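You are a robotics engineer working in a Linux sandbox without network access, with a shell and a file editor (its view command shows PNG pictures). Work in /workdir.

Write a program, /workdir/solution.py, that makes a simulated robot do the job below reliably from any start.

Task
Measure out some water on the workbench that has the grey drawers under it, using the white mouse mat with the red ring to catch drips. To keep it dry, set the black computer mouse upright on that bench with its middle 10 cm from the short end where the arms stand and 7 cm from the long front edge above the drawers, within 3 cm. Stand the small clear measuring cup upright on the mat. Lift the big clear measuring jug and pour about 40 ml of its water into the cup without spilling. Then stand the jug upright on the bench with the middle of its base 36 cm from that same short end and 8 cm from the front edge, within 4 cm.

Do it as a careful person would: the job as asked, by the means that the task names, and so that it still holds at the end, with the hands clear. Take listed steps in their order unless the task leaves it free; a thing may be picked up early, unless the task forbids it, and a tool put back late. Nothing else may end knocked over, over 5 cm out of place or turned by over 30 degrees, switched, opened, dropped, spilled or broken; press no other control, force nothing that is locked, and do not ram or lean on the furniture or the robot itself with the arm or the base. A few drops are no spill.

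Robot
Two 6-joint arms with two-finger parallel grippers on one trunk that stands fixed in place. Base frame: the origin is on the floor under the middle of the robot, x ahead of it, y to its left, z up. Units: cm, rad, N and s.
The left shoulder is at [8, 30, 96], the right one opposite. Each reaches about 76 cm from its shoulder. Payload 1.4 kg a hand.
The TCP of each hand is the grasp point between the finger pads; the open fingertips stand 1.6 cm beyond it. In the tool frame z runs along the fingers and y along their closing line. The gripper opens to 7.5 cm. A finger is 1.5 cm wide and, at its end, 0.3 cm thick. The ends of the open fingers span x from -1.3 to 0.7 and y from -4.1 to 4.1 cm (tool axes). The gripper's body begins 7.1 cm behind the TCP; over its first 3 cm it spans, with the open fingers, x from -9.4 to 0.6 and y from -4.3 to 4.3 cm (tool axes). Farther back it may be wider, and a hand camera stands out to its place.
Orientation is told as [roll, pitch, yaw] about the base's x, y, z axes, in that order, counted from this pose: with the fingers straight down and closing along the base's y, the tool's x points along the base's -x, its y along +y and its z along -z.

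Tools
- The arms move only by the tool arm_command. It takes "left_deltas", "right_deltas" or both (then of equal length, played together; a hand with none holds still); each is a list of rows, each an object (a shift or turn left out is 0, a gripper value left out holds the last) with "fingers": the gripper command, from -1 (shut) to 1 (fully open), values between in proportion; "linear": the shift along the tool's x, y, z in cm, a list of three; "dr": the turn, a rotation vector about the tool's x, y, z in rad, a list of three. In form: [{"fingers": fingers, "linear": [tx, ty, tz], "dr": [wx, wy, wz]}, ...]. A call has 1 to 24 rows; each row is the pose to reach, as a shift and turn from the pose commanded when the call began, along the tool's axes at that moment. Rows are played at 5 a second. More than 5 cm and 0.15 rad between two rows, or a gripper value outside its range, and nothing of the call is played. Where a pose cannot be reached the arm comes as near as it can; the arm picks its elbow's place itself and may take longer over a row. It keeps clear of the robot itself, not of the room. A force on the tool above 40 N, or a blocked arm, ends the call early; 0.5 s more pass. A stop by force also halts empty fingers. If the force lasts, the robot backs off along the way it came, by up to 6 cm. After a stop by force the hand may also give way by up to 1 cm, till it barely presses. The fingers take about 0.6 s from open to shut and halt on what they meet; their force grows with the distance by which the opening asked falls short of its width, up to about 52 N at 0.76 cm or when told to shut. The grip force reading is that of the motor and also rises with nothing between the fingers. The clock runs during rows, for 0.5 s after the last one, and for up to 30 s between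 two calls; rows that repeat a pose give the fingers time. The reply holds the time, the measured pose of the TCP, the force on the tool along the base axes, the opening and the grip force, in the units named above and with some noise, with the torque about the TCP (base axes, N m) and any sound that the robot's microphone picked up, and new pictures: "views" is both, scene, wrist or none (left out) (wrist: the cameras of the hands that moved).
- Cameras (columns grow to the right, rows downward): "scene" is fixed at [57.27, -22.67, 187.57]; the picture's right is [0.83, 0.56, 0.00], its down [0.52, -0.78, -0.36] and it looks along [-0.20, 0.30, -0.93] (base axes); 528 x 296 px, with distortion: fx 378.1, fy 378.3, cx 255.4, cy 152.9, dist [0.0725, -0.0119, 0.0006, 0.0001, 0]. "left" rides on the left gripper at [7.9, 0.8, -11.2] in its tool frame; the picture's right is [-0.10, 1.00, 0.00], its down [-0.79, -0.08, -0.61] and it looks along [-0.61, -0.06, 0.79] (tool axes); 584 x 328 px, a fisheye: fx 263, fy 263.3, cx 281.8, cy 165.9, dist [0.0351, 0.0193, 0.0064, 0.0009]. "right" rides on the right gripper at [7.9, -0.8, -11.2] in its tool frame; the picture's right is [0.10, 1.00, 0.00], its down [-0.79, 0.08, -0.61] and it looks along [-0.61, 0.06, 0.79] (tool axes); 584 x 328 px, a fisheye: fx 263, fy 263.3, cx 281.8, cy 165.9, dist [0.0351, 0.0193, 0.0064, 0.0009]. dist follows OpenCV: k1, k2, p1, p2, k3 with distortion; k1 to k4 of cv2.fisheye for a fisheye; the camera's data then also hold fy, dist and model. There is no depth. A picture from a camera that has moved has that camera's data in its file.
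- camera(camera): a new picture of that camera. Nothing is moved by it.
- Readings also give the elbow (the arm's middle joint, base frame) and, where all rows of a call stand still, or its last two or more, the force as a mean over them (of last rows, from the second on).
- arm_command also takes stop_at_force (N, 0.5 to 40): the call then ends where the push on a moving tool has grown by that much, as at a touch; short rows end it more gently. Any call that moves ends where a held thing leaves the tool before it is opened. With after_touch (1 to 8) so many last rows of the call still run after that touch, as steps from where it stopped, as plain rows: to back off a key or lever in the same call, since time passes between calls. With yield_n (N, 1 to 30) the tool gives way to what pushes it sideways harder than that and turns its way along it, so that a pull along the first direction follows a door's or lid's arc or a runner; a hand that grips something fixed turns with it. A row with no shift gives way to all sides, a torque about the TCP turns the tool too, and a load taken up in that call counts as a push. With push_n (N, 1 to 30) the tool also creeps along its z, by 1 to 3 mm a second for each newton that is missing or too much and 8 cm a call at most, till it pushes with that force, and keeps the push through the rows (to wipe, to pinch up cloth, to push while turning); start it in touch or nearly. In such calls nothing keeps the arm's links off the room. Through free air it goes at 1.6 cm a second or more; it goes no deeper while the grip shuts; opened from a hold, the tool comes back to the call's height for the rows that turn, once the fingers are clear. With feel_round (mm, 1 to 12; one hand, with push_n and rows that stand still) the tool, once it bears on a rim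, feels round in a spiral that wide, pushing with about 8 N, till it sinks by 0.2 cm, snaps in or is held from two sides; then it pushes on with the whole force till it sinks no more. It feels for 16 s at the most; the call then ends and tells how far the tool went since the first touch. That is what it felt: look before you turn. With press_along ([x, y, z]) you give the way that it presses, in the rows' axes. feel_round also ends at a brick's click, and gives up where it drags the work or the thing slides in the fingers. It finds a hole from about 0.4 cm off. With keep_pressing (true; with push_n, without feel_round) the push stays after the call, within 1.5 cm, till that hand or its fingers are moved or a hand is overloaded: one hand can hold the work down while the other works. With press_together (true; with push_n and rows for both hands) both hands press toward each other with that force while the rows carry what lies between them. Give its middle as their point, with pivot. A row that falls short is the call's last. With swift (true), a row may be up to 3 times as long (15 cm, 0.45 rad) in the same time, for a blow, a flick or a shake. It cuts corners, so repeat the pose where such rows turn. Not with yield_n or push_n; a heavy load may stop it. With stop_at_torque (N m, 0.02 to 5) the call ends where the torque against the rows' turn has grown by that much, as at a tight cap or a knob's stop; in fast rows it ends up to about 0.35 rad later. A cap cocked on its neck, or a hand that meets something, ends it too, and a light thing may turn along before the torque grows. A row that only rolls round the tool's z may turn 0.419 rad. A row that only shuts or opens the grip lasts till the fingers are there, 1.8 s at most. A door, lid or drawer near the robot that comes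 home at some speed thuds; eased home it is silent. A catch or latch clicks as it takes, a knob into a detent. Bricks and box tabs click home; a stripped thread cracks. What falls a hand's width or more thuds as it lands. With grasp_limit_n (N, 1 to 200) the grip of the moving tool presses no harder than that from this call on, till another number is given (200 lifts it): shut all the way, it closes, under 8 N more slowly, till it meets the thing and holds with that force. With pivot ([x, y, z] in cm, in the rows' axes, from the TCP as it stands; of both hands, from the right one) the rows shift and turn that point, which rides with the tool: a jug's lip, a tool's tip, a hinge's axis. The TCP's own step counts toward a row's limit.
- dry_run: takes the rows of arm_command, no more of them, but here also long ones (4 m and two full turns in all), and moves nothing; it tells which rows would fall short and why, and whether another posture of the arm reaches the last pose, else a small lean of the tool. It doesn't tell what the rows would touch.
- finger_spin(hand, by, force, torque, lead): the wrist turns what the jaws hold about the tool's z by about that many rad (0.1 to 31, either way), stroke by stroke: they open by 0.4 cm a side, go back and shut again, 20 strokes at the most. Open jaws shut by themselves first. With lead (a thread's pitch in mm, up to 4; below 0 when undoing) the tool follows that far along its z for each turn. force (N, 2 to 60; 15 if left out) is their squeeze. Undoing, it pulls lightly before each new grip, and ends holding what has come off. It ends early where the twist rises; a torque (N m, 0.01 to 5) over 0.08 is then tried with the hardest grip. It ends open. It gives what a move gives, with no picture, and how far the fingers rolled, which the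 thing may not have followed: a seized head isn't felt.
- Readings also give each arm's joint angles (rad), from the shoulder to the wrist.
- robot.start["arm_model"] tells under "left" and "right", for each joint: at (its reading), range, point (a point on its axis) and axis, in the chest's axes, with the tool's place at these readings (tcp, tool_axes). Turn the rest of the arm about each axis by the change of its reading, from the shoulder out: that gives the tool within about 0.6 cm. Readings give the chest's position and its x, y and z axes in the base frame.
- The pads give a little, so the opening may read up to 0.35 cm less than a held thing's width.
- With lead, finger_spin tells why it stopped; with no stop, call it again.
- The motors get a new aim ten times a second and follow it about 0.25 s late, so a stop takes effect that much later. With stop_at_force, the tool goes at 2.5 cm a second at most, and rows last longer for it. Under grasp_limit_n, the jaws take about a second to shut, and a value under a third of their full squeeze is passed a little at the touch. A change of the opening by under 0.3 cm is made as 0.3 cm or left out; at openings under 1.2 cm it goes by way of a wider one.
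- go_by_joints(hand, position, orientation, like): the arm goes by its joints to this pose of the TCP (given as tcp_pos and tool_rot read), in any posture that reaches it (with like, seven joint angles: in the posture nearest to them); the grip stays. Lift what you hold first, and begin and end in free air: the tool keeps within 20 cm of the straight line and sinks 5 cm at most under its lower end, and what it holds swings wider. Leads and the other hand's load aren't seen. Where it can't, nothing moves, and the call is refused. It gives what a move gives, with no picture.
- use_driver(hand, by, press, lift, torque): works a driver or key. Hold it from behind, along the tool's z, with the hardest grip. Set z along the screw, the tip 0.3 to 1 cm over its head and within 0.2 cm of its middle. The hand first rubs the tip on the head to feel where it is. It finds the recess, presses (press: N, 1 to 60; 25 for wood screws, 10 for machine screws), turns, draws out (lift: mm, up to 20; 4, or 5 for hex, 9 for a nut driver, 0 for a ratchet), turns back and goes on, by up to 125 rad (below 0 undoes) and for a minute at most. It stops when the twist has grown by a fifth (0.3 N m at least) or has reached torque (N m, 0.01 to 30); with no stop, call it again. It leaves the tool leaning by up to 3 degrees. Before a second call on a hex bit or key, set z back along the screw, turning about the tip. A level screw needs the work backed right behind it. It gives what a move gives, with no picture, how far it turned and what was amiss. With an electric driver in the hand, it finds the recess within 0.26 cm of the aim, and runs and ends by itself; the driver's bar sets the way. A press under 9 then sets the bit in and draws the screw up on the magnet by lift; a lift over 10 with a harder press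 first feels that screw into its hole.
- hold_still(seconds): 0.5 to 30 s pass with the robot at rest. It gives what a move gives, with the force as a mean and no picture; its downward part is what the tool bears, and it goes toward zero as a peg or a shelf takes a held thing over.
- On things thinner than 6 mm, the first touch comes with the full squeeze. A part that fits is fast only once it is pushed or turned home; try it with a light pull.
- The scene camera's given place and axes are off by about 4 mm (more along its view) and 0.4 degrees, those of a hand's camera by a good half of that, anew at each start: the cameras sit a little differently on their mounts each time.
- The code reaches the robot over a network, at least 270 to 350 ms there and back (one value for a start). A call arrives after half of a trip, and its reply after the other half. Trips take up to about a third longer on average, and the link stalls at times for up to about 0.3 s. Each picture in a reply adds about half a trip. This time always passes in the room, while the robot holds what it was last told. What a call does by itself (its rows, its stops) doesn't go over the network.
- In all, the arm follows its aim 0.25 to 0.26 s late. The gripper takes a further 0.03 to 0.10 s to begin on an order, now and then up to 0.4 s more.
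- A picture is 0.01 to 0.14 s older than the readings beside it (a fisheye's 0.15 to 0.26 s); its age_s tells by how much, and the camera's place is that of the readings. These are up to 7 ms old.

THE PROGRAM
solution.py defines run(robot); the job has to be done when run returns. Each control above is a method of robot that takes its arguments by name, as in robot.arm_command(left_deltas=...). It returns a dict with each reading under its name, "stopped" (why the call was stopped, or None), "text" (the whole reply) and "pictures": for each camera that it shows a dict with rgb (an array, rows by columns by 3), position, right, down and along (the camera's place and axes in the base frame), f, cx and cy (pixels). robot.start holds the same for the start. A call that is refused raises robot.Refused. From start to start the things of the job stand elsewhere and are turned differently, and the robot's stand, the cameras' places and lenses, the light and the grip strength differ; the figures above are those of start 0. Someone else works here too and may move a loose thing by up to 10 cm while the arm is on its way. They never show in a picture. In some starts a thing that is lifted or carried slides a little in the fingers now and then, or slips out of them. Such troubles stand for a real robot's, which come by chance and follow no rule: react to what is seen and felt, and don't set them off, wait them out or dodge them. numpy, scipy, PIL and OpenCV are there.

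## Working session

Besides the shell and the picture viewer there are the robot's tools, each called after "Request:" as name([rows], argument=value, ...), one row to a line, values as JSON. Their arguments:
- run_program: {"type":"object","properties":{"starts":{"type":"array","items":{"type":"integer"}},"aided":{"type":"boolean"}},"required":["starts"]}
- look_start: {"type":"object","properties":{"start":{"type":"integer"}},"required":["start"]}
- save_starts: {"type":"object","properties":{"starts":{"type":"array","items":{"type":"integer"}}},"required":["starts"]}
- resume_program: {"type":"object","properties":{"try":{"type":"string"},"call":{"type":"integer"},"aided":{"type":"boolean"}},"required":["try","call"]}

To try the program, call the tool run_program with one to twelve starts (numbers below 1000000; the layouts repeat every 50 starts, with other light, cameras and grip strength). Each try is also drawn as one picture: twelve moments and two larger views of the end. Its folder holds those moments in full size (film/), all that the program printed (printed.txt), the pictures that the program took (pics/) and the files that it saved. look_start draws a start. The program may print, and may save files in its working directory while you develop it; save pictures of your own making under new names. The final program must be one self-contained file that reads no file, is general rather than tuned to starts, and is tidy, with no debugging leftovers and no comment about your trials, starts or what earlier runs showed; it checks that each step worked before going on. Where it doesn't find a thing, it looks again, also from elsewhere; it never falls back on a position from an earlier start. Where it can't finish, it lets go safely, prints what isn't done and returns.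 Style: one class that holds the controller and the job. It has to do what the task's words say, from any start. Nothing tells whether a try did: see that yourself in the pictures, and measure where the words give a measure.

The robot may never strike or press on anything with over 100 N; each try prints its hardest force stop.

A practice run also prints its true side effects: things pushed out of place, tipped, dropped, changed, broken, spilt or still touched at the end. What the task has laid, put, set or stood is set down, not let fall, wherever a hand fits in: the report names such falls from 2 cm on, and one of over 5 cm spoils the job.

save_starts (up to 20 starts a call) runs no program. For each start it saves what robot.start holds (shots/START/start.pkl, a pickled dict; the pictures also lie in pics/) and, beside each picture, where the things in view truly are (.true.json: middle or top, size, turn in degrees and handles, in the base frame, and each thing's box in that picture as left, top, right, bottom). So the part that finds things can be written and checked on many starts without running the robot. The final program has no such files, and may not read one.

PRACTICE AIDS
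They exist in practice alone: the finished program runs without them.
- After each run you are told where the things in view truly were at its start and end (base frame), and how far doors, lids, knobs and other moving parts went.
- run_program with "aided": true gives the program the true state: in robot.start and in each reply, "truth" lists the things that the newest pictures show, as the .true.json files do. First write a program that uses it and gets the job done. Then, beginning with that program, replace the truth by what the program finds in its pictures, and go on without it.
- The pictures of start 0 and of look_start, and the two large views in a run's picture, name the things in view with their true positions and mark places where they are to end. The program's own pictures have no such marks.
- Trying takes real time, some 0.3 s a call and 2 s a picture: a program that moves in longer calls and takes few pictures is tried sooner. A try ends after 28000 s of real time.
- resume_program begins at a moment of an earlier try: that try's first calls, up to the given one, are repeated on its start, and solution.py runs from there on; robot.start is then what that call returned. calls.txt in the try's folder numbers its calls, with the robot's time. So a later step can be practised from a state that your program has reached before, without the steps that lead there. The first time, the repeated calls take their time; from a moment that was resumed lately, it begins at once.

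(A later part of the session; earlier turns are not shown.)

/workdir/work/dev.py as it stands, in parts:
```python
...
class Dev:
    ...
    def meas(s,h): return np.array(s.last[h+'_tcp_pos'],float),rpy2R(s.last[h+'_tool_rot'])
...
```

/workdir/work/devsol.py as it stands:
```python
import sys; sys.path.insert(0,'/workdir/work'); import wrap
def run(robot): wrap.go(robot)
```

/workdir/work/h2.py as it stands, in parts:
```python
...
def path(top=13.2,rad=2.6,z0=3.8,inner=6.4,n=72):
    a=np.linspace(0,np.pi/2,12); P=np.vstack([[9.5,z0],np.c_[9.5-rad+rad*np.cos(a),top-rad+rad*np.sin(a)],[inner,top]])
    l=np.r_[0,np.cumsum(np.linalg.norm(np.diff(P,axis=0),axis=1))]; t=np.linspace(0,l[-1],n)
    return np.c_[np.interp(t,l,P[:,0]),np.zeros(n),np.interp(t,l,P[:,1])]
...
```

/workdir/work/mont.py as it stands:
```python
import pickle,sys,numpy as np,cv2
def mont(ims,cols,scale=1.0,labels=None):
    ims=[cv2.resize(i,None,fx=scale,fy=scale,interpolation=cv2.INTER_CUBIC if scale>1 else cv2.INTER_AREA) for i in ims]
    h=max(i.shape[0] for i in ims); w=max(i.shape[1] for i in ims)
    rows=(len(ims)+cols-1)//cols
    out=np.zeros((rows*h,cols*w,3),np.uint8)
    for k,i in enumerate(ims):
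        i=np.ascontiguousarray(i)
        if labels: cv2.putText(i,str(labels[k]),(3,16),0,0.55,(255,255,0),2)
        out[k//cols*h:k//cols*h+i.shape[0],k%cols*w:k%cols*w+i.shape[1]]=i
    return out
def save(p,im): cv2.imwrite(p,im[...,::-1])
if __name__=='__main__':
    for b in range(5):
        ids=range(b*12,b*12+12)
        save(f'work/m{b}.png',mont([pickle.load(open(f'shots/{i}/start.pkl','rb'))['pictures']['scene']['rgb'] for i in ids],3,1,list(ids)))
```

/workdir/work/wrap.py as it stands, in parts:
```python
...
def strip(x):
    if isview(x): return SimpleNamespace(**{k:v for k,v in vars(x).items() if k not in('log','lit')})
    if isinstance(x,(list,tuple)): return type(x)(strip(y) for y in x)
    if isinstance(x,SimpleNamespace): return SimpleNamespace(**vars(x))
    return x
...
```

Request:
run_program(starts=[443,445,447,449,400,401,402,403,404,405])

```text
start 443: the program ran to its end; ended at 257 s after 170 calls; force stops 0; side effects: none; picture: runs/028_start443/film.png
truly, at the start (base frame, cm): computer mouse middle [49.6, 4.9, 94.2], turned -117.0 degrees; workbench right end top [36.1, 4.9, 92.0], turned -135.0 degrees; measuring cup middle [46.5, -17.1, 94.5], turned 54.0 degrees; mouse pad middle [54.2, 1.8, 92.1], turned -115.0 degrees; measuring jug middle [56.2, 25.1, 99.2], turned -135.0 degrees; workbench middle [113.1, 50.6, 46.0], turned -135.0 degrees; degreaser can middle [60.1, -26.5, 101.4], turned -75.0 degrees; workshop sign middle [63.8, -15.3, 104.4], turned -132.0 degrees
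truly, at the end (base frame, cm): computer mouse middle [33.8, 1.6, 93.9], turned -121.0 degrees; workbench right end top [36.1, 4.9, 92.0], turned -135.0 degrees; measuring cup middle [54.0, 1.5, 94.8], turned 55.0 degrees; mouse pad middle [54.3, 1.8, 92.1], turned -115.0 degrees; measuring jug middle [53.2, 20.1, 99.2], turned -133.0 degrees; workbench middle [113.1, 50.6, 46.0], turned -135.0 degrees; degreaser can middle [60.1, -26.5, 101.4], turned -75.0 degrees; workshop sign middle [63.8, -15.3, 104.4], turned -132.0 degrees; gear shifter middle [37.9, 70.4, 116.2], turned to 0.0 degrees (shut 0.0, open 60.0); rear brake lever middle [39.5, 71.0, 112.8], turned to -0.0 degrees (shut 0.0, open 13.0)
truly, parts that move: gear shifter turns from 0 (shut) to 60 (open) degrees: 0 at the start, 0 to 0 on the way, 0 at the end; rear brake lever turns from 0 (shut) to 13 (open) degrees: -0 at the start, -0 to -0 on the way, -0 at the end; top chest drawer slides from 0 (shut) to 380 (open) mm: 0 at the start, 0 to 0 on the way, 0 at the end; second chest drawer slides from 0 (shut) to 380 (open) mm: 0 at the start, 0 to 0 on the way, 0 at the end
Done: about 39 ml are in the cup.

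start 445: the program ran to its end; ended at 288 s after 200 calls; force stops 0; side effects: none; picture: runs/028_start445/film.png
truly, at the start (base frame, cm): computer mouse middle [49.6, 4.9, 94.2], turned -117.0 degrees; workbench right end top [36.1, 4.9, 92.0], turned -135.0 degrees; measuring cup middle [38.1, -11.2, 94.5], turned 12.0 degrees; mouse pad middle [54.2, 1.8, 92.1], turned -115.0 degrees; measuring jug middle [56.2, 25.1, 99.2], turned -135.0 degrees; workbench middle [113.1, 50.6, 46.0], turned -135.0 degrees; degreaser can middle [60.1, -26.5, 101.4], turned -75.0 degrees; workshop sign middle [63.8, -15.3, 104.4], turned -132.0 degrees
truly, at the end (base frame, cm): computer mouse middle [33.5, 1.5, 93.9], turned -118.0 degrees; workbench right end top [36.1, 4.9, 92.0], turned -135.0 degrees; measuring cup middle [54.2, 1.3, 94.8], turned 12.0 degrees; mouse pad middle [54.3, 1.8, 92.1], turned -115.0 degrees; measuring jug middle [52.3, 20.3, 99.2], turned -135.0 degrees; workbench middle [113.1, 50.6, 46.0], turned -135.0 degrees; degreaser can middle [60.1, -26.5, 101.4], turned -75.0 degrees; workshop sign middle [63.8, -15.3, 104.4], turned -132.0 degrees; gear shifter middle [37.9, 70.4, 116.2], turned to 0.0 degrees (shut 0.0, open 60.0); rear brake lever middle [39.5, 71.0, 112.8], turned to -0.0 degrees (shut 0.0, open 13.0)
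truly, parts that move: gear shifter turns from 0 (shut) to 60 (open) degrees: 0 at the start, 0 to 0 on the way, 0 at the end; rear brake lever turns from 0 (shut) to 13 (open) degrees: -0 at the start, -0 to -0 on the way, -0 at the end; top chest drawer slides from 0 (shut) to 380 (open) mm: 0 at the start, 0 to 0 on the way, 0 at the end; second chest drawer slides from 0 (shut) to 380 (open) mm: 0 at the start, 0 to 0 on the way, 0 at the end
Done: about 37 ml are in the cup.

start 447: the program ran to its end; ended at 253 s after 178 calls; force stops 0; side effects: none; picture: runs/028_start447/film.png
truly, at the start (base frame, cm): computer mouse middle [49.6, 4.9, 94.2], turned -117.0 degrees; workbench right end top [36.1, 4.9, 92.0], turned -135.0 degrees; measuring cup middle [40.8, -14.1, 94.5], turned -147.0 degrees; mouse pad middle [54.2, 1.8, 92.1], turned -115.0 degrees; measuring jug middle [55.3, 24.1, 99.2], turned -142.0 degrees; workbench middle [113.1, 50.6, 46.0], turned -135.0 degrees; workshop sign middle [63.8, -15.3, 104.4], turned -132.0 degrees
truly, at the end (base frame, cm): computer mouse middle [33.2, 2.0, 93.9], turned -116.0 degrees; workbench right end top [36.1, 4.9, 92.0], turned -135.0 degrees; measuring cup middle [54.1, 1.6, 94.8], turned -147.0 degrees; mouse pad middle [54.3, 1.8, 92.1], turned -115.0 degrees; measuring jug middle [52.8, 20.0, 99.2], turned -134.0 degrees; workbench middle [113.1, 50.6, 46.0], turned -135.0 degrees; workshop sign middle [63.8, -15.3, 104.4], turned -132.0 degrees
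truly, parts that move: top chest drawer slides from 0 (shut) to 380 (open) mm: 0 at the start, 0 to 0 on the way, 0 at the end; second chest drawer slides from 0 (shut) to 380 (open) mm: 0 at the start, 0 to 0 on the way, 0 at the end; rear brake lever turns from 0 (shut) to 13 (open) degrees: -0 at the start, -0 to -0 on the way, -0 at the end; gear shifter turns from 0 (shut) to 60 (open) degrees: 0 at the start, 0 to 0 on the way, 0 at the end
Done: about 42 ml are in the cup.

start 449: the program ran to its end; ended at 259 s after 186 calls; force stops 0; side effects: none; picture: runs/028_start449/film.png
truly, at the start (base frame, cm): computer mouse middle [49.6, 4.9, 94.2], turned -117.0 degrees; workbench right end top [36.1, 4.9, 92.0], turned -135.0 degrees; measuring cup middle [43.3, -17.5, 94.5], turned 154.0 degrees; mouse pad middle [54.2, 1.8, 92.1], turned -115.0 degrees; measuring jug middle [56.2, 25.1, 99.2], turned -135.0 degrees; workbench middle [113.1, 50.6, 46.0], turned -135.0 degrees; workshop sign middle [63.8, -15.3, 104.4], turned -132.0 degrees
truly, at the end (base frame, cm): computer mouse middle [33.4, 1.5, 93.9], turned -117.0 degrees; workbench right end top [36.1, 4.9, 92.0], turned -135.0 degrees; measuring cup middle [54.2, 1.8, 94.8], turned 154.0 degrees; mouse pad middle [54.2, 1.8, 92.1], turned -115.0 degrees; measuring jug middle [52.3, 20.1, 99.2], turned -136.0 degrees; workbench middle [113.1, 50.6, 46.0], turned -135.0 degrees; workshop sign middle [63.8, -15.3, 104.4], turned -132.0 degrees; rear brake lever middle [39.5, 71.0, 112.8], turned to -0.0 degrees (shut 0.0, open 13.0)
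truly, parts that move: rear brake lever turns from 0 (shut) to 13 (open) degrees: -0 at the start, -0 to -0 on the way, -0 at the end; top chest drawer slides from 0 (shut) to 380 (open) mm: 0 at the start, 0 to 0 on the way, 0 at the end; second chest drawer slides from 0 (shut) to 380 (open) mm: 0 at the start, 0 to 0 on the way, 0 at the end; gear shifter turns from 0 (shut) to 60 (open) degrees: 0 at the start, 0 to 0 on the way, 0 at the end
Done: about 41 ml are in the cup.

start 400: the program ran to its end; ended at 268 s after 176 calls; force stops 0; side effects: none; picture: runs/028_start400/film.png
truly, at the start (base frame, cm): computer mouse middle [49.6, 4.9, 94.2], turned -117.0 degrees; workbench right end top [36.1, 4.9, 92.0], turned -135.0 degrees; measuring cup middle [37.8, -12.1, 94.5], turned -133.0 degrees; mouse pad middle [54.2, 1.8, 92.1], turned -115.0 degrees; measuring jug middle [56.2, 25.1, 99.2], turned -135.0 degrees; workbench middle [113.1, 50.6, 46.0], turned -135.0 degrees; workshop sign middle [63.8, -15.3, 104.4], turned -132.0 degrees
truly, at the end (base frame, cm): computer mouse middle [32.9, 1.8, 93.9], turned -117.0 degrees; workbench right end top [36.1, 4.9, 92.0], turned -135.0 degrees; measuring cup middle [54.5, 1.8, 94.8], turned -130.0 degrees; mouse pad middle [54.3, 1.8, 92.1], turned -115.0 degrees; measuring jug middle [52.3, 19.7, 99.2], turned -136.0 degrees; workbench middle [113.1, 50.6, 46.0], turned -135.0 degrees; workshop sign middle [63.8, -15.3, 104.4], turned -132.0 degrees
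truly, parts that move: top chest drawer slides from 0 (shut) to 380 (open) mm: 0 at the start, 0 to 0 on the way, 0 at the end; second chest drawer slides from 0 (shut) to 380 (open) mm: 0 at the start, 0 to 0 on the way, 0 at the end; rear brake lever turns from 0 (shut) to 13 (open) degrees: -0 at the start, -0 to -0 on the way, -0 at the end; gear shifter turns from 0 (shut) to 60 (open) degrees: 0 at the start, 0 to 0 on the way, 0 at the end
Done: about 44 ml are in the cup.

start 401: the program ran to its end; ended at 248 s after 174 calls; force stops 0; side effects: none; picture: runs/028_start401/film.png
truly, at the start (base frame, cm): computer mouse middle [49.6, 4.9, 94.2], turned -117.0 degrees; workbench right end top [36.1, 4.9, 92.0], turned -135.0 degrees; measuring cup middle [41.6, -12.3, 94.5], turned -179.0 degrees; mouse pad middle [54.2, 1.8, 92.1], turned -115.0 degrees; measuring jug middle [56.2, 25.1, 99.2], turned -135.0 degrees; workbench middle [113.1, 50.6, 46.0], turned -135.0 degrees; workshop sign middle [63.8, -15.3, 104.4], turned -132.0 degrees
truly, at the end (base frame, cm): computer mouse middle [33.3, 1.8, 93.9], turned -120.0 degrees; workbench right end top [36.1, 4.9, 92.0], turned -135.0 degrees; measuring cup middle [53.6, 1.5, 94.8], turned -180.0 degrees; mouse pad middle [54.2, 1.8, 92.1], turned -115.0 degrees; measuring jug middle [52.6, 20.0, 99.2], turned -133.0 degrees; workbench middle [113.1, 50.6, 46.0], turned -135.0 degrees; degreaser can middle [60.1, -26.5, 101.4], turned -75.0 degrees; workshop sign middle [63.8, -15.3, 104.4], turned -132.0 degrees; gear shifter middle [37.9, 70.4, 116.2], turned to 0.0 degrees (shut 0.0, open 60.0); rear brake lever middle [39.5, 71.0, 112.8], turned to -0.0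 degrees (shut 0.0, open 13.0)
truly, parts that move: gear shifter turns from 0 (shut) to 60 (open) degrees: 0 at the start, 0 to 0 on the way, 0 at the end; rear brake lever turns from 0 (shut) to 13 (open) degrees: -0 at the start, -0 to -0 on the way, -0 at the end; top chest drawer slides from 0 (shut) to 380 (open) mm: 0 at the start, 0 to 0 on the way, 0 at the end; second chest drawer slides from 0 (shut) to 380 (open) mm: 0 at the start, 0 to 0 on the way, 0 at the end; vice handle turns from 0 (shut) to 6300 (open) degrees: 3960 at the start, 3960 to 3960 on the way, 3960 at the end
Done: about 44 ml are in the cup.

start 402: the program ran to its end; ended at 273 s after 191 calls; force stops 0; side effects: none; picture: runs/028_start402/film.png
truly, at the start (base frame, cm): computer mouse middle [49.6, 4.9, 94.2], turned -117.0 degrees; workbench right end top [36.1, 4.9, 92.0], turned -135.0 degrees; measuring cup middle [38.1, -9.4, 94.5], turned -11.0 degrees; mouse pad middle [54.2, 1.8, 92.1], turned -115.0 degrees; measuring jug middle [56.2, 25.1, 99.2], turned -135.0 degrees; workbench middle [113.1, 50.6, 46.0], turned -135.0 degrees; workshop sign middle [63.8, -15.3, 104.4], turned -132.0 degrees
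truly, at the end (base frame, cm): computer mouse middle [33.3, 1.7, 93.9], turned -118.0 degrees; workbench right end top [36.1, 4.9, 92.0], turned -135.0 degrees; measuring cup middle [54.4, 1.5, 94.8], turned -12.0 degrees; mouse pad middle [54.3, 1.8, 92.1], turned -115.0 degrees; measuring jug middle [53.1, 20.1, 99.2], turned -133.0 degrees; workbench middle [113.1, 50.6, 46.0], turned -135.0 degrees; degreaser can middle [60.1, -26.5, 101.4], turned -75.0 degrees; workshop sign middle [63.8, -15.3, 104.4], turned -132.0 degrees
truly, parts that move: top chest drawer slides from 0 (shut) to 380 (open) mm: 0 at the start, 0 to 0 on the way, 0 at the end; second chest drawer slides from 0 (shut) to 380 (open) mm: 0 at the start, 0 to 0 on the way, 0 at the end; rear brake lever turns from 0 (shut) to 13 (open) degrees: -0 at the start, -0 to -0 on the way, -0 at the end; gear shifter turns from 0 (shut) to 60 (open) degrees: 0 at the start, 0 to 0 on the way, 0 at the end
Done: about 37 ml are in the cup.

start 403: the program ran to its end; ended at 253 s after 175 calls; force stops 0; side effects: none; picture: runs/028_start403/film.png
truly, at the start (base frame, cm): computer mouse middle [49.6, 4.9, 94.2], turned -117.0 degrees; workbench right end top [36.1, 4.9, 92.0], turned -135.0 degrees; measuring cup middle [42.8, -17.0, 94.5], turned -178.0 degrees; mouse pad middle [54.2, 1.8, 92.1], turned -115.0 degrees; measuring jug middle [55.0, 24.8, 99.2], turned 53.0 degrees; workbench middle [113.1, 50.6, 46.0], turned -135.0 degrees; workshop sign middle [63.8, -15.3, 104.4], turned -132.0 degrees; vice handle middle [-4.0, -50.6, 96.1], turned to 3960.0 degrees (shut 0.0, open 6300.0)
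truly, at the end (base frame, cm): computer mouse middle [33.2, 2.0, 93.9], turned -120.0 degrees; workbench right end top [36.1, 4.9, 92.0], turned -135.0 degrees; measuring cup middle [54.3, 1.6, 94.8], turned -179.0 degrees; mouse pad middle [54.3, 1.8, 92.1], turned -115.0 degrees; measuring jug middle [54.9, 22.2, 99.2], turned 45.0 degrees; workbench middle [113.1, 50.6, 46.0], turned -135.0 degrees; degreaser can middle [60.1, -26.5, 101.4], turned -75.0 degrees; workshop sign middle [63.8, -15.3, 104.4], turned -132.0 degrees; vice handle middle [-4.0, -50.6, 96.1], turned to 3960.0 degrees (shut 0.0, open 6300.0); rear brake lever middle [39.5, 71.0, 112.8], turned to -0.0 degrees (shut 0.0, open 13.0)
truly, parts that move: vice handle turns from 0 (shut) to 6300 (open) degrees: 3960 at the start, 3960 to 3960 on the way, 3960 at the end; rear brake lever turns from 0 (shut) to 13 (open) degrees: -0 at the start, -0 to -0 on the way, -0 at the end; top chest drawer slides from 0 (shut) to 380 (open) mm: 0 at the start, 0 to 0 on the way, 0 at the end; second chest drawer slides from 0 (shut) to 380 (open) mm: 0 at the start, 0 to 0 on the way, 0 at the end; gear shifter turns from 0 (shut) to 60 (open) degrees: 0 at the start, 0 to 0 on the way, 0 at the end; third chest drawer slides from 0 (shut) to 380 (open) mm: 0 at the start, 0 to 0 on the way, 0 at the end
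Done: about 39 ml are in the cup.

start 404: the program ran to its end; ended at 254 s after 176 calls; force stops 0; side effects: none; picture: runs/028_start404/film.png
truly, at the start (base frame, cm): computer mouse middle [49.6, -2.2, 94.2], turned -117.0 degrees; workbench right end top [36.1, -2.1, 92.0], turned -135.0 degrees; measuring cup middle [43.4, -25.0, 94.5], turned 171.0 degrees; mouse pad middle [54.2, -5.3, 92.1], turned -115.0 degrees; measuring jug middle [56.2, 18.1, 99.2], turned -135.0 degrees; workbench middle [113.1, 43.5, 46.0], turned -135.0 degrees; degreaser can middle [60.1, -33.5, 101.4], turned -75.0 degrees; workshop sign middle [63.8, -22.3, 104.4], turned -132.0 degrees; top chest drawer middle [75.7, 15.3, 73.7], slid to 0.0 (shut 0.0, open 38.0); second chest drawer middle [75.7, 15.4, 67.6], slid to 0.0 (shut 0.0, open 38.0)
truly, at the end (base frame, cm): computer mouse middle [33.2, -5.1, 93.9], turned -126.0 degrees; workbench right end top [36.1, -2.1, 92.0], turned -135.0 degrees; measuring cup middle [54.3, -5.3, 94.8], turned 171.0 degrees; mouse pad middle [54.3, -5.3, 92.1], turned -115.0 degrees; measuring jug middle [52.8, 12.9, 99.2], turned -135.0 degrees; workbench middle [113.1, 43.5, 46.0], turned -135.0 degrees; degreaser can middle [60.1, -33.5, 101.4], turned -75.0 degrees; workshop sign middle [63.8, -22.3, 104.4], turned -132.0 degrees
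truly, parts that move: top chest drawer slides from 0 (shut) to 380 (open) mm: 0 at the start, 0 to 0 on the way, 0 at the end; second chest drawer slides from 0 (shut) to 380 (open) mm: 0 at the start, 0 to 0 on the way, 0 at the end; vice handle turns from 0 (shut) to 6300 (open) degrees: 3960 at the start, 3960 to 3960 on the way, 3960 at the end; rear brake lever turns from 0 (shut) to 13 (open) degrees: -0 at the start, -0 to -0 on the way, -0 at the end; gear shifter turns from 0 (shut) to 60 (open) degrees: 0 at the start, 0 to 0 on the way, 0 at the end
Done: about 38 ml are in the cup.

start 405: the program ran to its end; ended at 266 s after 176 calls; force stops 0; side effects: none; picture: runs/028_start405/film.png
truly, at the start (base frame, cm): computer mouse middle [49.6, 4.9, 94.2], turned -117.0 degrees; workbench right end top [36.1, 4.9, 92.0], turned -135.0 degrees; measuring cup middle [37.8, -9.1, 94.5], turned 164.0 degrees; mouse pad middle [54.2, 1.8, 92.1], turned -115.0 degrees; measuring jug middle [58.0, 27.4, 99.2], turned -129.0 degrees; workbench middle [113.1, 50.6, 46.0], turned -135.0 degrees; degreaser can middle [60.1, -26.5, 101.4], turned -75.0 degrees; workshop sign middle [63.8, -15.3, 104.4], turned -132.0 degrees
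truly, at the end (base frame, cm): computer mouse middle [33.7, 2.0, 93.9], turned -117.0 degrees; workbench right end top [36.1, 4.9, 92.0], turned -135.0 degrees; measuring cup middle [54.1, 1.7, 94.8], turned 164.0 degrees; mouse pad middle [54.3, 1.8, 92.1], turned -115.0 degrees; measuring jug middle [53.0, 20.3, 99.2], turned -135.0 degrees; workbench middle [113.1, 50.6, 46.0], turned -135.0 degrees; degreaser can middle [60.1, -26.5, 101.4], turned -75.0 degrees; workshop sign middle [63.8, -15.3, 104.4], turned -132.0 degrees
truly, parts that move: top chest drawer slides from 0 (shut) to 380 (open) mm: 0 at the start, 0 to 0 on the way, 0 at the end; second chest drawer slides from 0 (shut) to 380 (open) mm: 0 at the start, 0 to 0 on the way, 0 at the end; rear brake lever turns from 0 (shut) to 13 (open) degrees: -0 at the start, -0 to -0 on the way, -0 at the end; gear shifter turns from 0 (shut) to 60 (open) degrees: 0 at the start, 0 to 0 on the way, 0 at the end
Done: about 42 ml are in the cup.
```

```bash
cd /workdir/work; cat > meas.py <<'E'
import numpy as np,sys
# start, mouse, cup, mat, jug middle, jug turn, bench dy
rows=eval(open(sys.argv[1]).read())
for s,m,c,mat,j,t,dy in rows:
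    mm=np.array([32.5,2.8+dy]); jm=np.array([51.6,20.5+dy]); t=np.radians(t)
    base=np.array(j)-1.45*np.array([np.cos(t),np.sin(t)])
    vis=np.array([1.2,-1.2])
    print(s,'mouse off %.1f (from the top edge %.1f)'%(np.linalg.norm(m-mm),np.linalg.norm(m-mm-vis)),'cup off mat middle %.1f'%np.linalg.norm(np.subtract(c,mat)),'jug base off %.1f (from the top edge %.1f)'%(np.linalg.norm(base-jm),np.linalg.norm(base-jm-vis)))
E
cat > r028.txt <<'E'
[(443,(33.8,1.6),(54.0,1.5),(54.3,1.8),(53.2,20.1),-133,0),
(445,(33.5,1.5),(54.2,1.3),(54.3,1.8),(52.3,20.3),-135,0),
(447,(33.2,2.0),(54.1,1.6),(54.3,1.8),(52.8,20.0),-134,0),
(449,(33.4,1.5),(54.2,1.8),(54.2,1.8),(52.3,20.1),-136,0),
(400,(32.9,1.8),(54.5,1.8),(54.3,1.8),(52.3,19.7),-136,0),
(401,(33.3,1.8),(53.6,1.5),(54.2,1.8),(52.6,20.0),-133,0),
(402,(33.3,1.7),(54.4,1.5),(54.3,1.8),(53.1,20.1),-133,0),
(403,(33.2,2.0),(54.3,1.6),(54.3,1.8),(54.9,22.2),45,0),
(404,(33.2,-5.1),(54.3,-5.3),(54.3,-5.3),(52.8,12.9),-135,-7.07),
(405,(33.7,2.0),(54.1,1.7),(54.3,1.8),(53.0,20.3),-135,0)]
E
python meas.py r028.txt; ls ../runs/028_start403 ../runs/028_start403/film; ls ../runs/028_start403/pics | tail -20
```

```text
443 mouse off 1.8 (from the top edge 0.1) cup off mat middle 0.4 jug base off 2.7 (from the top edge 2.3)
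445 mouse off 1.6 (from the top edge 0.2) cup off mat middle 0.5 jug base off 1.9 (from the top edge 2.1)
447 mouse off 1.1 (from the top edge 0.6) cup off mat middle 0.3 jug base off 2.3 (from the top edge 2.0)
449 mouse off 1.6 (from the top edge 0.3) cup off mat middle 0.0 jug base off 1.8 (from the top edge 1.9)
400 mouse off 1.1 (from the top edge 0.8) cup off mat middle 0.2 jug base off 1.8 (from the top edge 1.5)
401 mouse off 1.3 (from the top edge 0.4) cup off mat middle 0.7 jug base off 2.1 (from the top edge 1.9)
402 mouse off 1.4 (from the top edge 0.4) cup off mat middle 0.3 jug base off 2.6 (from the top edge 2.3)
403 mouse off 1.1 (from the top edge 0.6) cup off mat middle 0.2 jug base off 2.4 (from the top edge 2.2)
404 mouse off 1.1 (from the top edge 0.6) cup off mat middle 0.0 jug base off 2.3 (from the top edge 2.0)
405 mouse off 1.4 (from the top edge 0.4) cup off mat middle 0.2 jug base off 2.6 (from the top edge 2.4)
../runs/028_start403:
calls.txt
film
film.png
pics
printed.txt
solution.py

../runs/028_start403/film:
00_0s.png
01_20s.png
02_38s.png
03_58s.png
04_79s.png
05_100s.png
06_121s.png
07_141s.png
08_161s.png
09_195s.png
10_229s.png
11_253s.png
161_right.json
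161_right.png
163_right.json
163_right.png
165_right.json
165_right.png
167_right.json
167_right.png
172_right.json
172_right.png
173_scene.json
173_scene.png
188_scene.json
188_scene.png
189_right.json
189_right.png
192_scene.json
192_scene.png
195_scene.json
195_scene.png
```

View /workdir/runs/028_start403/film.png

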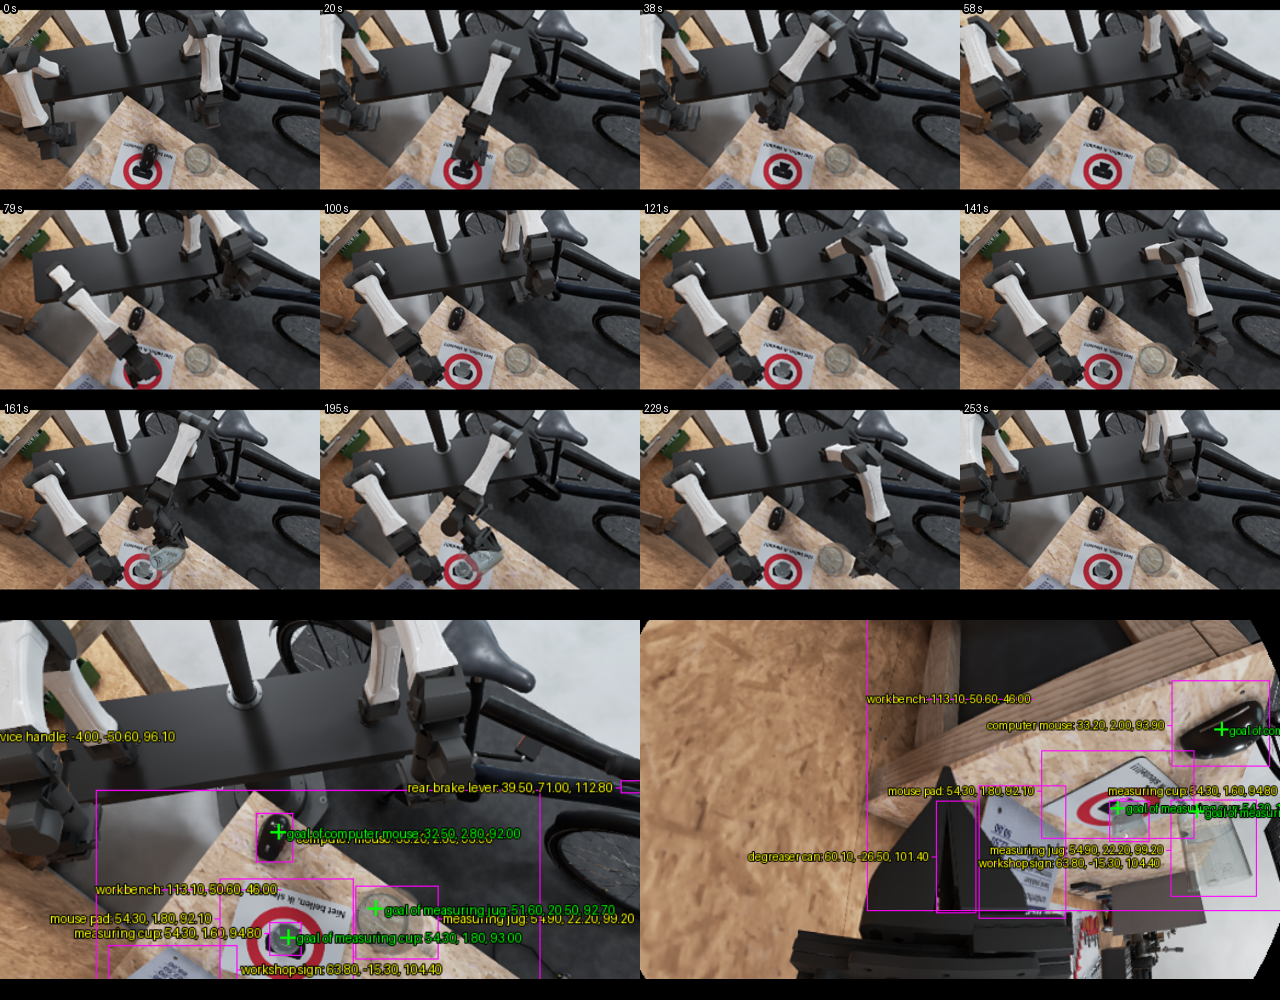

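```bash
cd /workdir/work; cat > wet2.py <<'E'
import glob,os,sys,cv2,numpy as np
from PIL import Image
from mont import *
ims=[];lab=[]
for d in sorted(sum((glob.glob('/workdir/runs/'+x) for x in sys.argv[1:]),[])):
    f=sorted(glob.glob(d+'/pics/*_right.png'),key=lambda x:int(os.path.basename(x).split('_')[0]))[-1]
    im=np.array(Image.open(f).convert('RGB'))[::-1,::-1]
    im=cv2.resize(np.ascontiguousarray(im[120:328,40:340]),None,fx=1.4,fy=1.4,interpolation=cv2.INTER_CUBIC)
    ims.append(im); lab.append(os.path.basename(d)[9:]+' '+open(d+'/printed.txt').read().strip()[-40:].replace('Done: about','').replace('are in the cup.',''))
save('a.png',mont(ims,4,1,lab))
E
rm -f a.png; python wet2.py '028_*'; head -30 ../runs/028_start445/calls.txt | cut -c1-160
```

```text
1 2.6 s arm_command
2 3.6 s go_by_joints
3 5.9 s arm_command
4 7.0 s go_by_joints
5 7.3 s camera
6 10.3 s arm_command
7 11.5 s arm_command
8 14.0 s arm_command
9 15.3 s arm_command
10 17.4 s arm_command
11 18.6 s arm_command
12 20.3 s arm_command
13 21.5 s arm_command
14 23.2 s arm_command
15 24.4 s arm_command
16 25.6 s arm_command
17 29.1 s arm_command
18 30.6 s arm_command
19 31.8 s arm_command
20 35.5 s arm_command
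21 37.3 s arm_command
22 38.3 s arm_command
23 39.4 s arm_command
24 40.4 s arm_command
25 41.5 s arm_command
26 43.3 s arm_command
27 45.8 s arm_command
28 47.4 s arm_command
29 50.9 s arm_command
30 52.0 s go_by_joints
```

View /workdir/work/a.png

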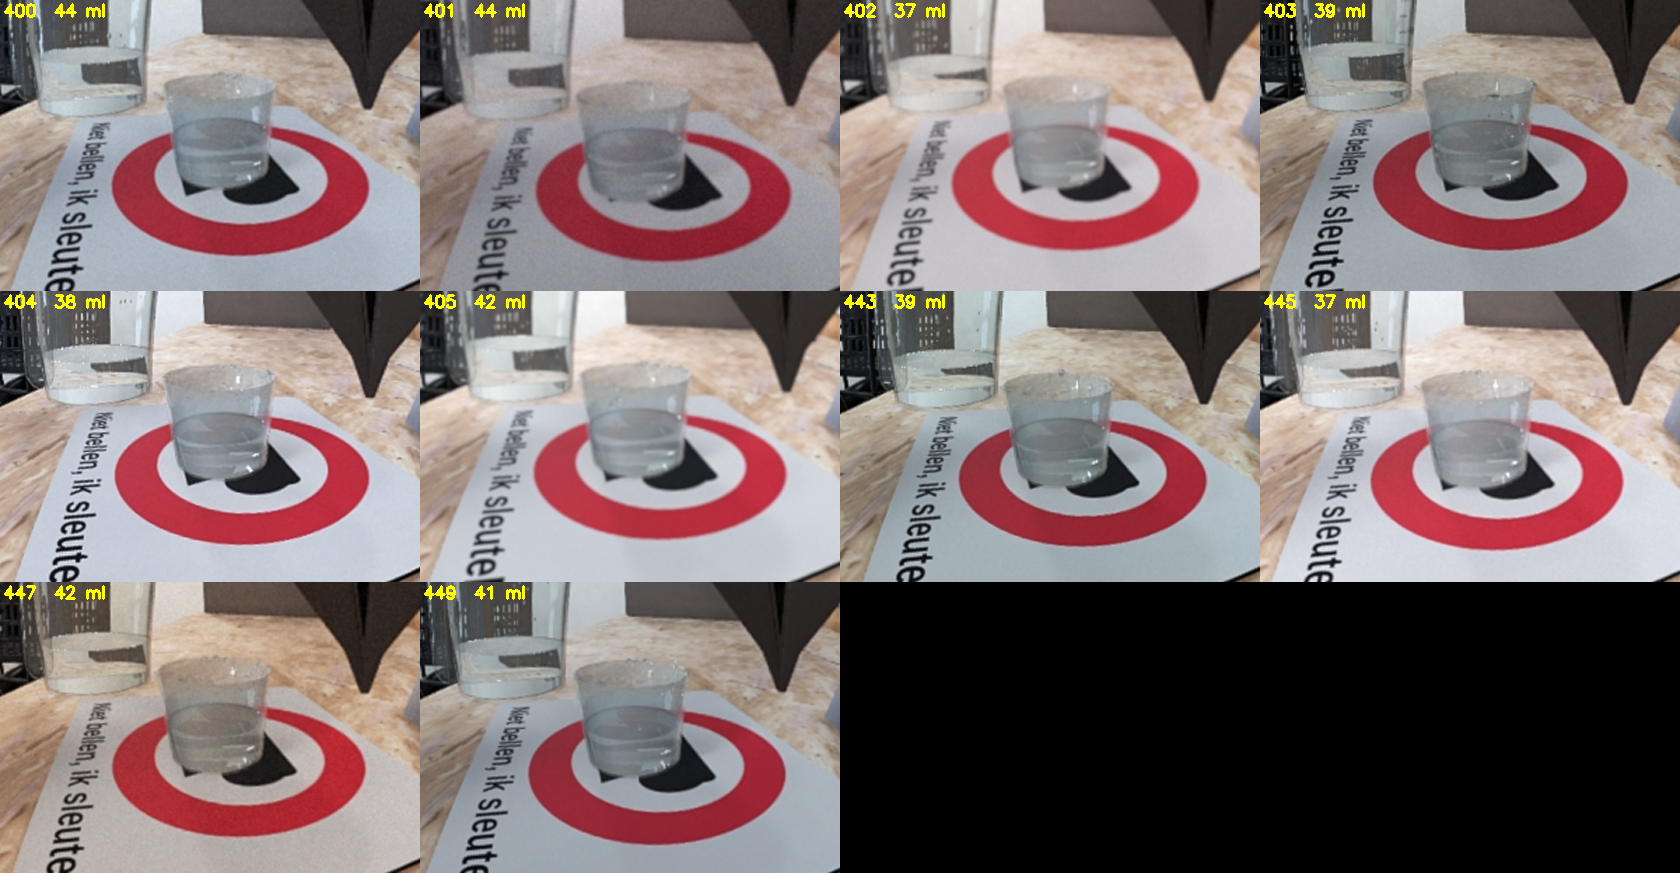

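```bash
cd /workdir/work
cat lg.py; python lg.py 027_start340 72 92 | cut -c1-250; sed -n '/jug taken/,/jug put/p' ../runs/027_start340/notes.txt | head -12 | cut -c1-200
```

```text
import pickle,glob,sys,numpy as np
np.set_printoptions(precision=2,suppress=True,linewidth=250)
def rd(x): return sorted(glob.glob('/workdir/runs/'+x))[-1]
def L(x): return pickle.load(open(rd(x)+'/log.pkl','rb'))
def T(rep,n):
    for t in rep.get('truth',[]):
        if t['name']==n: return t
def calls(x,a=0,b=999):
    for k,(n,kw,r) in enumerate(L(x)['calls']):
        if not a<=k<=b: continue
        if n!='arm_command': print(k+1,n,kw); continue
        h='left' if 'left_deltas' in kw else 'right'; rows=kw[h+'_deltas']
        print(k+1,h[0],len(rows),f"t{r['time']:.0f}",np.array(r[h+'_tcp_pos']),'gap',r[h+'_finger_gap'],r[h+'_grasp_force'],'F',r[h+'_force'],r['stopped'] or '',list(r.get('pictures',{})))
if __name__=='__main__':
    calls(sys.argv[1],*map(int,sys.argv[2:]))
73 l 2 t127 [47.84 21.62 99.11] gap 3.3 0.0 F [-2.3, 0.7, 0.4]  []
74 camera {'camera': 'scene'}
75 l 4 t129 [49.43 19.92 99.13] gap 3.3 0.1 F [-5.0, 1.5, 0.3]  []
76 l 2 t130 [50.34 19.26 99.04] gap 3.3 0.0 F [-3.9, 1.0, 0.5]  []
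77 l 7 t132 [50.53 19.35 99.16] gap 0.99 59.2 F [-1.6, 0.6, -1.0]  []
78 l 8 t135 [50.76 19.42 99.55] gap 0.97 58.6 F [-3.5, 0.1, -6.9]  []
79 l 7 t137 [ 50.94  19.36 101.56] gap 0.97 58.7 F [-0.3, -0.2, -12.1]  []
80 l 8 t140 [ 47.09  14.39 104.79] gap 0.95 59.0 F [2.2, 0.6, -6.2]  []
81 l 2 t141 [ 46.59  14.22 104.1 ] gap 0.95 59.0 F [1.7, 0.5, -4.6]  []
82 camera {'camera': 'right'}
83 camera {'camera': 'scene'}
84 l 5 t144 [ 46.33  14.54 105.  ] gap 0.95 59.3 F [3.8, 0.3, -2.1]  []
85 camera {'camera': 'right'}
86 camera {'camera': 'scene'}
87 l 1 t146 [ 46.53  14.66 105.  ] gap 0.95 59.0 F [1.7, 0.5, -4.4]  []
88 l 4 t148 [ 46.5   14.63 102.78] gap 0.95 59.1 F [0.4, 1.5, -2.2]  []
89 l 2 t150 [ 46.64  14.62 102.57] gap 0.95 58.7 F [-0.1, 0.3, -2.8]  []
90 l 7 t152 [ 46.5   14.52 100.56] gap 0.95 58.9 F [0.4, -0.3, -1.0]  []
91 l 1 t153 [ 46.65  14.53 100.39] gap 0.95 59.0 F [-0.1, 0.5, -1.9]  []
92 l 1 t154 [ 46.73  14.53 100.29] gap 0.95 58.8 F [0.4, 0.7, -1.1]  []
93 l 10 t157 [46.57 14.55 99.98] gap 0.95 59.3 F [-0.8, -0.4, 3.1]  []
77 t132 jug taken 0.99 [51.07 19.72 98.71] 
83 t141 track 0.00 [73. 36. 48. 65. 73. 70. 63.] [-0.23 -0.03 -1.27] [9.72 0.97 0.88]     
83 t141 cup stands 0.51 [0.  0.2 0. ]
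83 t141 trouble the jug has slid in the fingers RuntimeError
86 t144 track 0.00 [86. 22. 28. 42. 88. 79. 64.] [-0.39  0.2  -1.17] [ 9.4   1.72 -0.15]     
86 t144 cup stands 0.51 [0.  0.2 0. ]
93 t157 jug put [47.25 14.9  99.32]  [0.29 0.49 0.47 0.59 0.28 0.24]
124 t211 jug taken 0.97 [47.28 14.73 98.83] 
129 t217 track 0.00 [74. 30. 35. 74. 79. 47. 25.] [-0.21 -0.13 -0.58] [0.11 0.83 1.02]     
129 t217 cup stands 0.52 [-0.1  0.1  0. ]
129 t217 brim 54.00 10.25
134 t229 track 32.00 [46. 30. 42. 46. 46. 40. 23.] [-0.11 -0.31 -0.9 ] [1.14 1.14 0.49]     
```

```bash
cd /workdir/work; cp final.py final028.py; cp devsol.py ../solution.py
```

```text
(no output)
```

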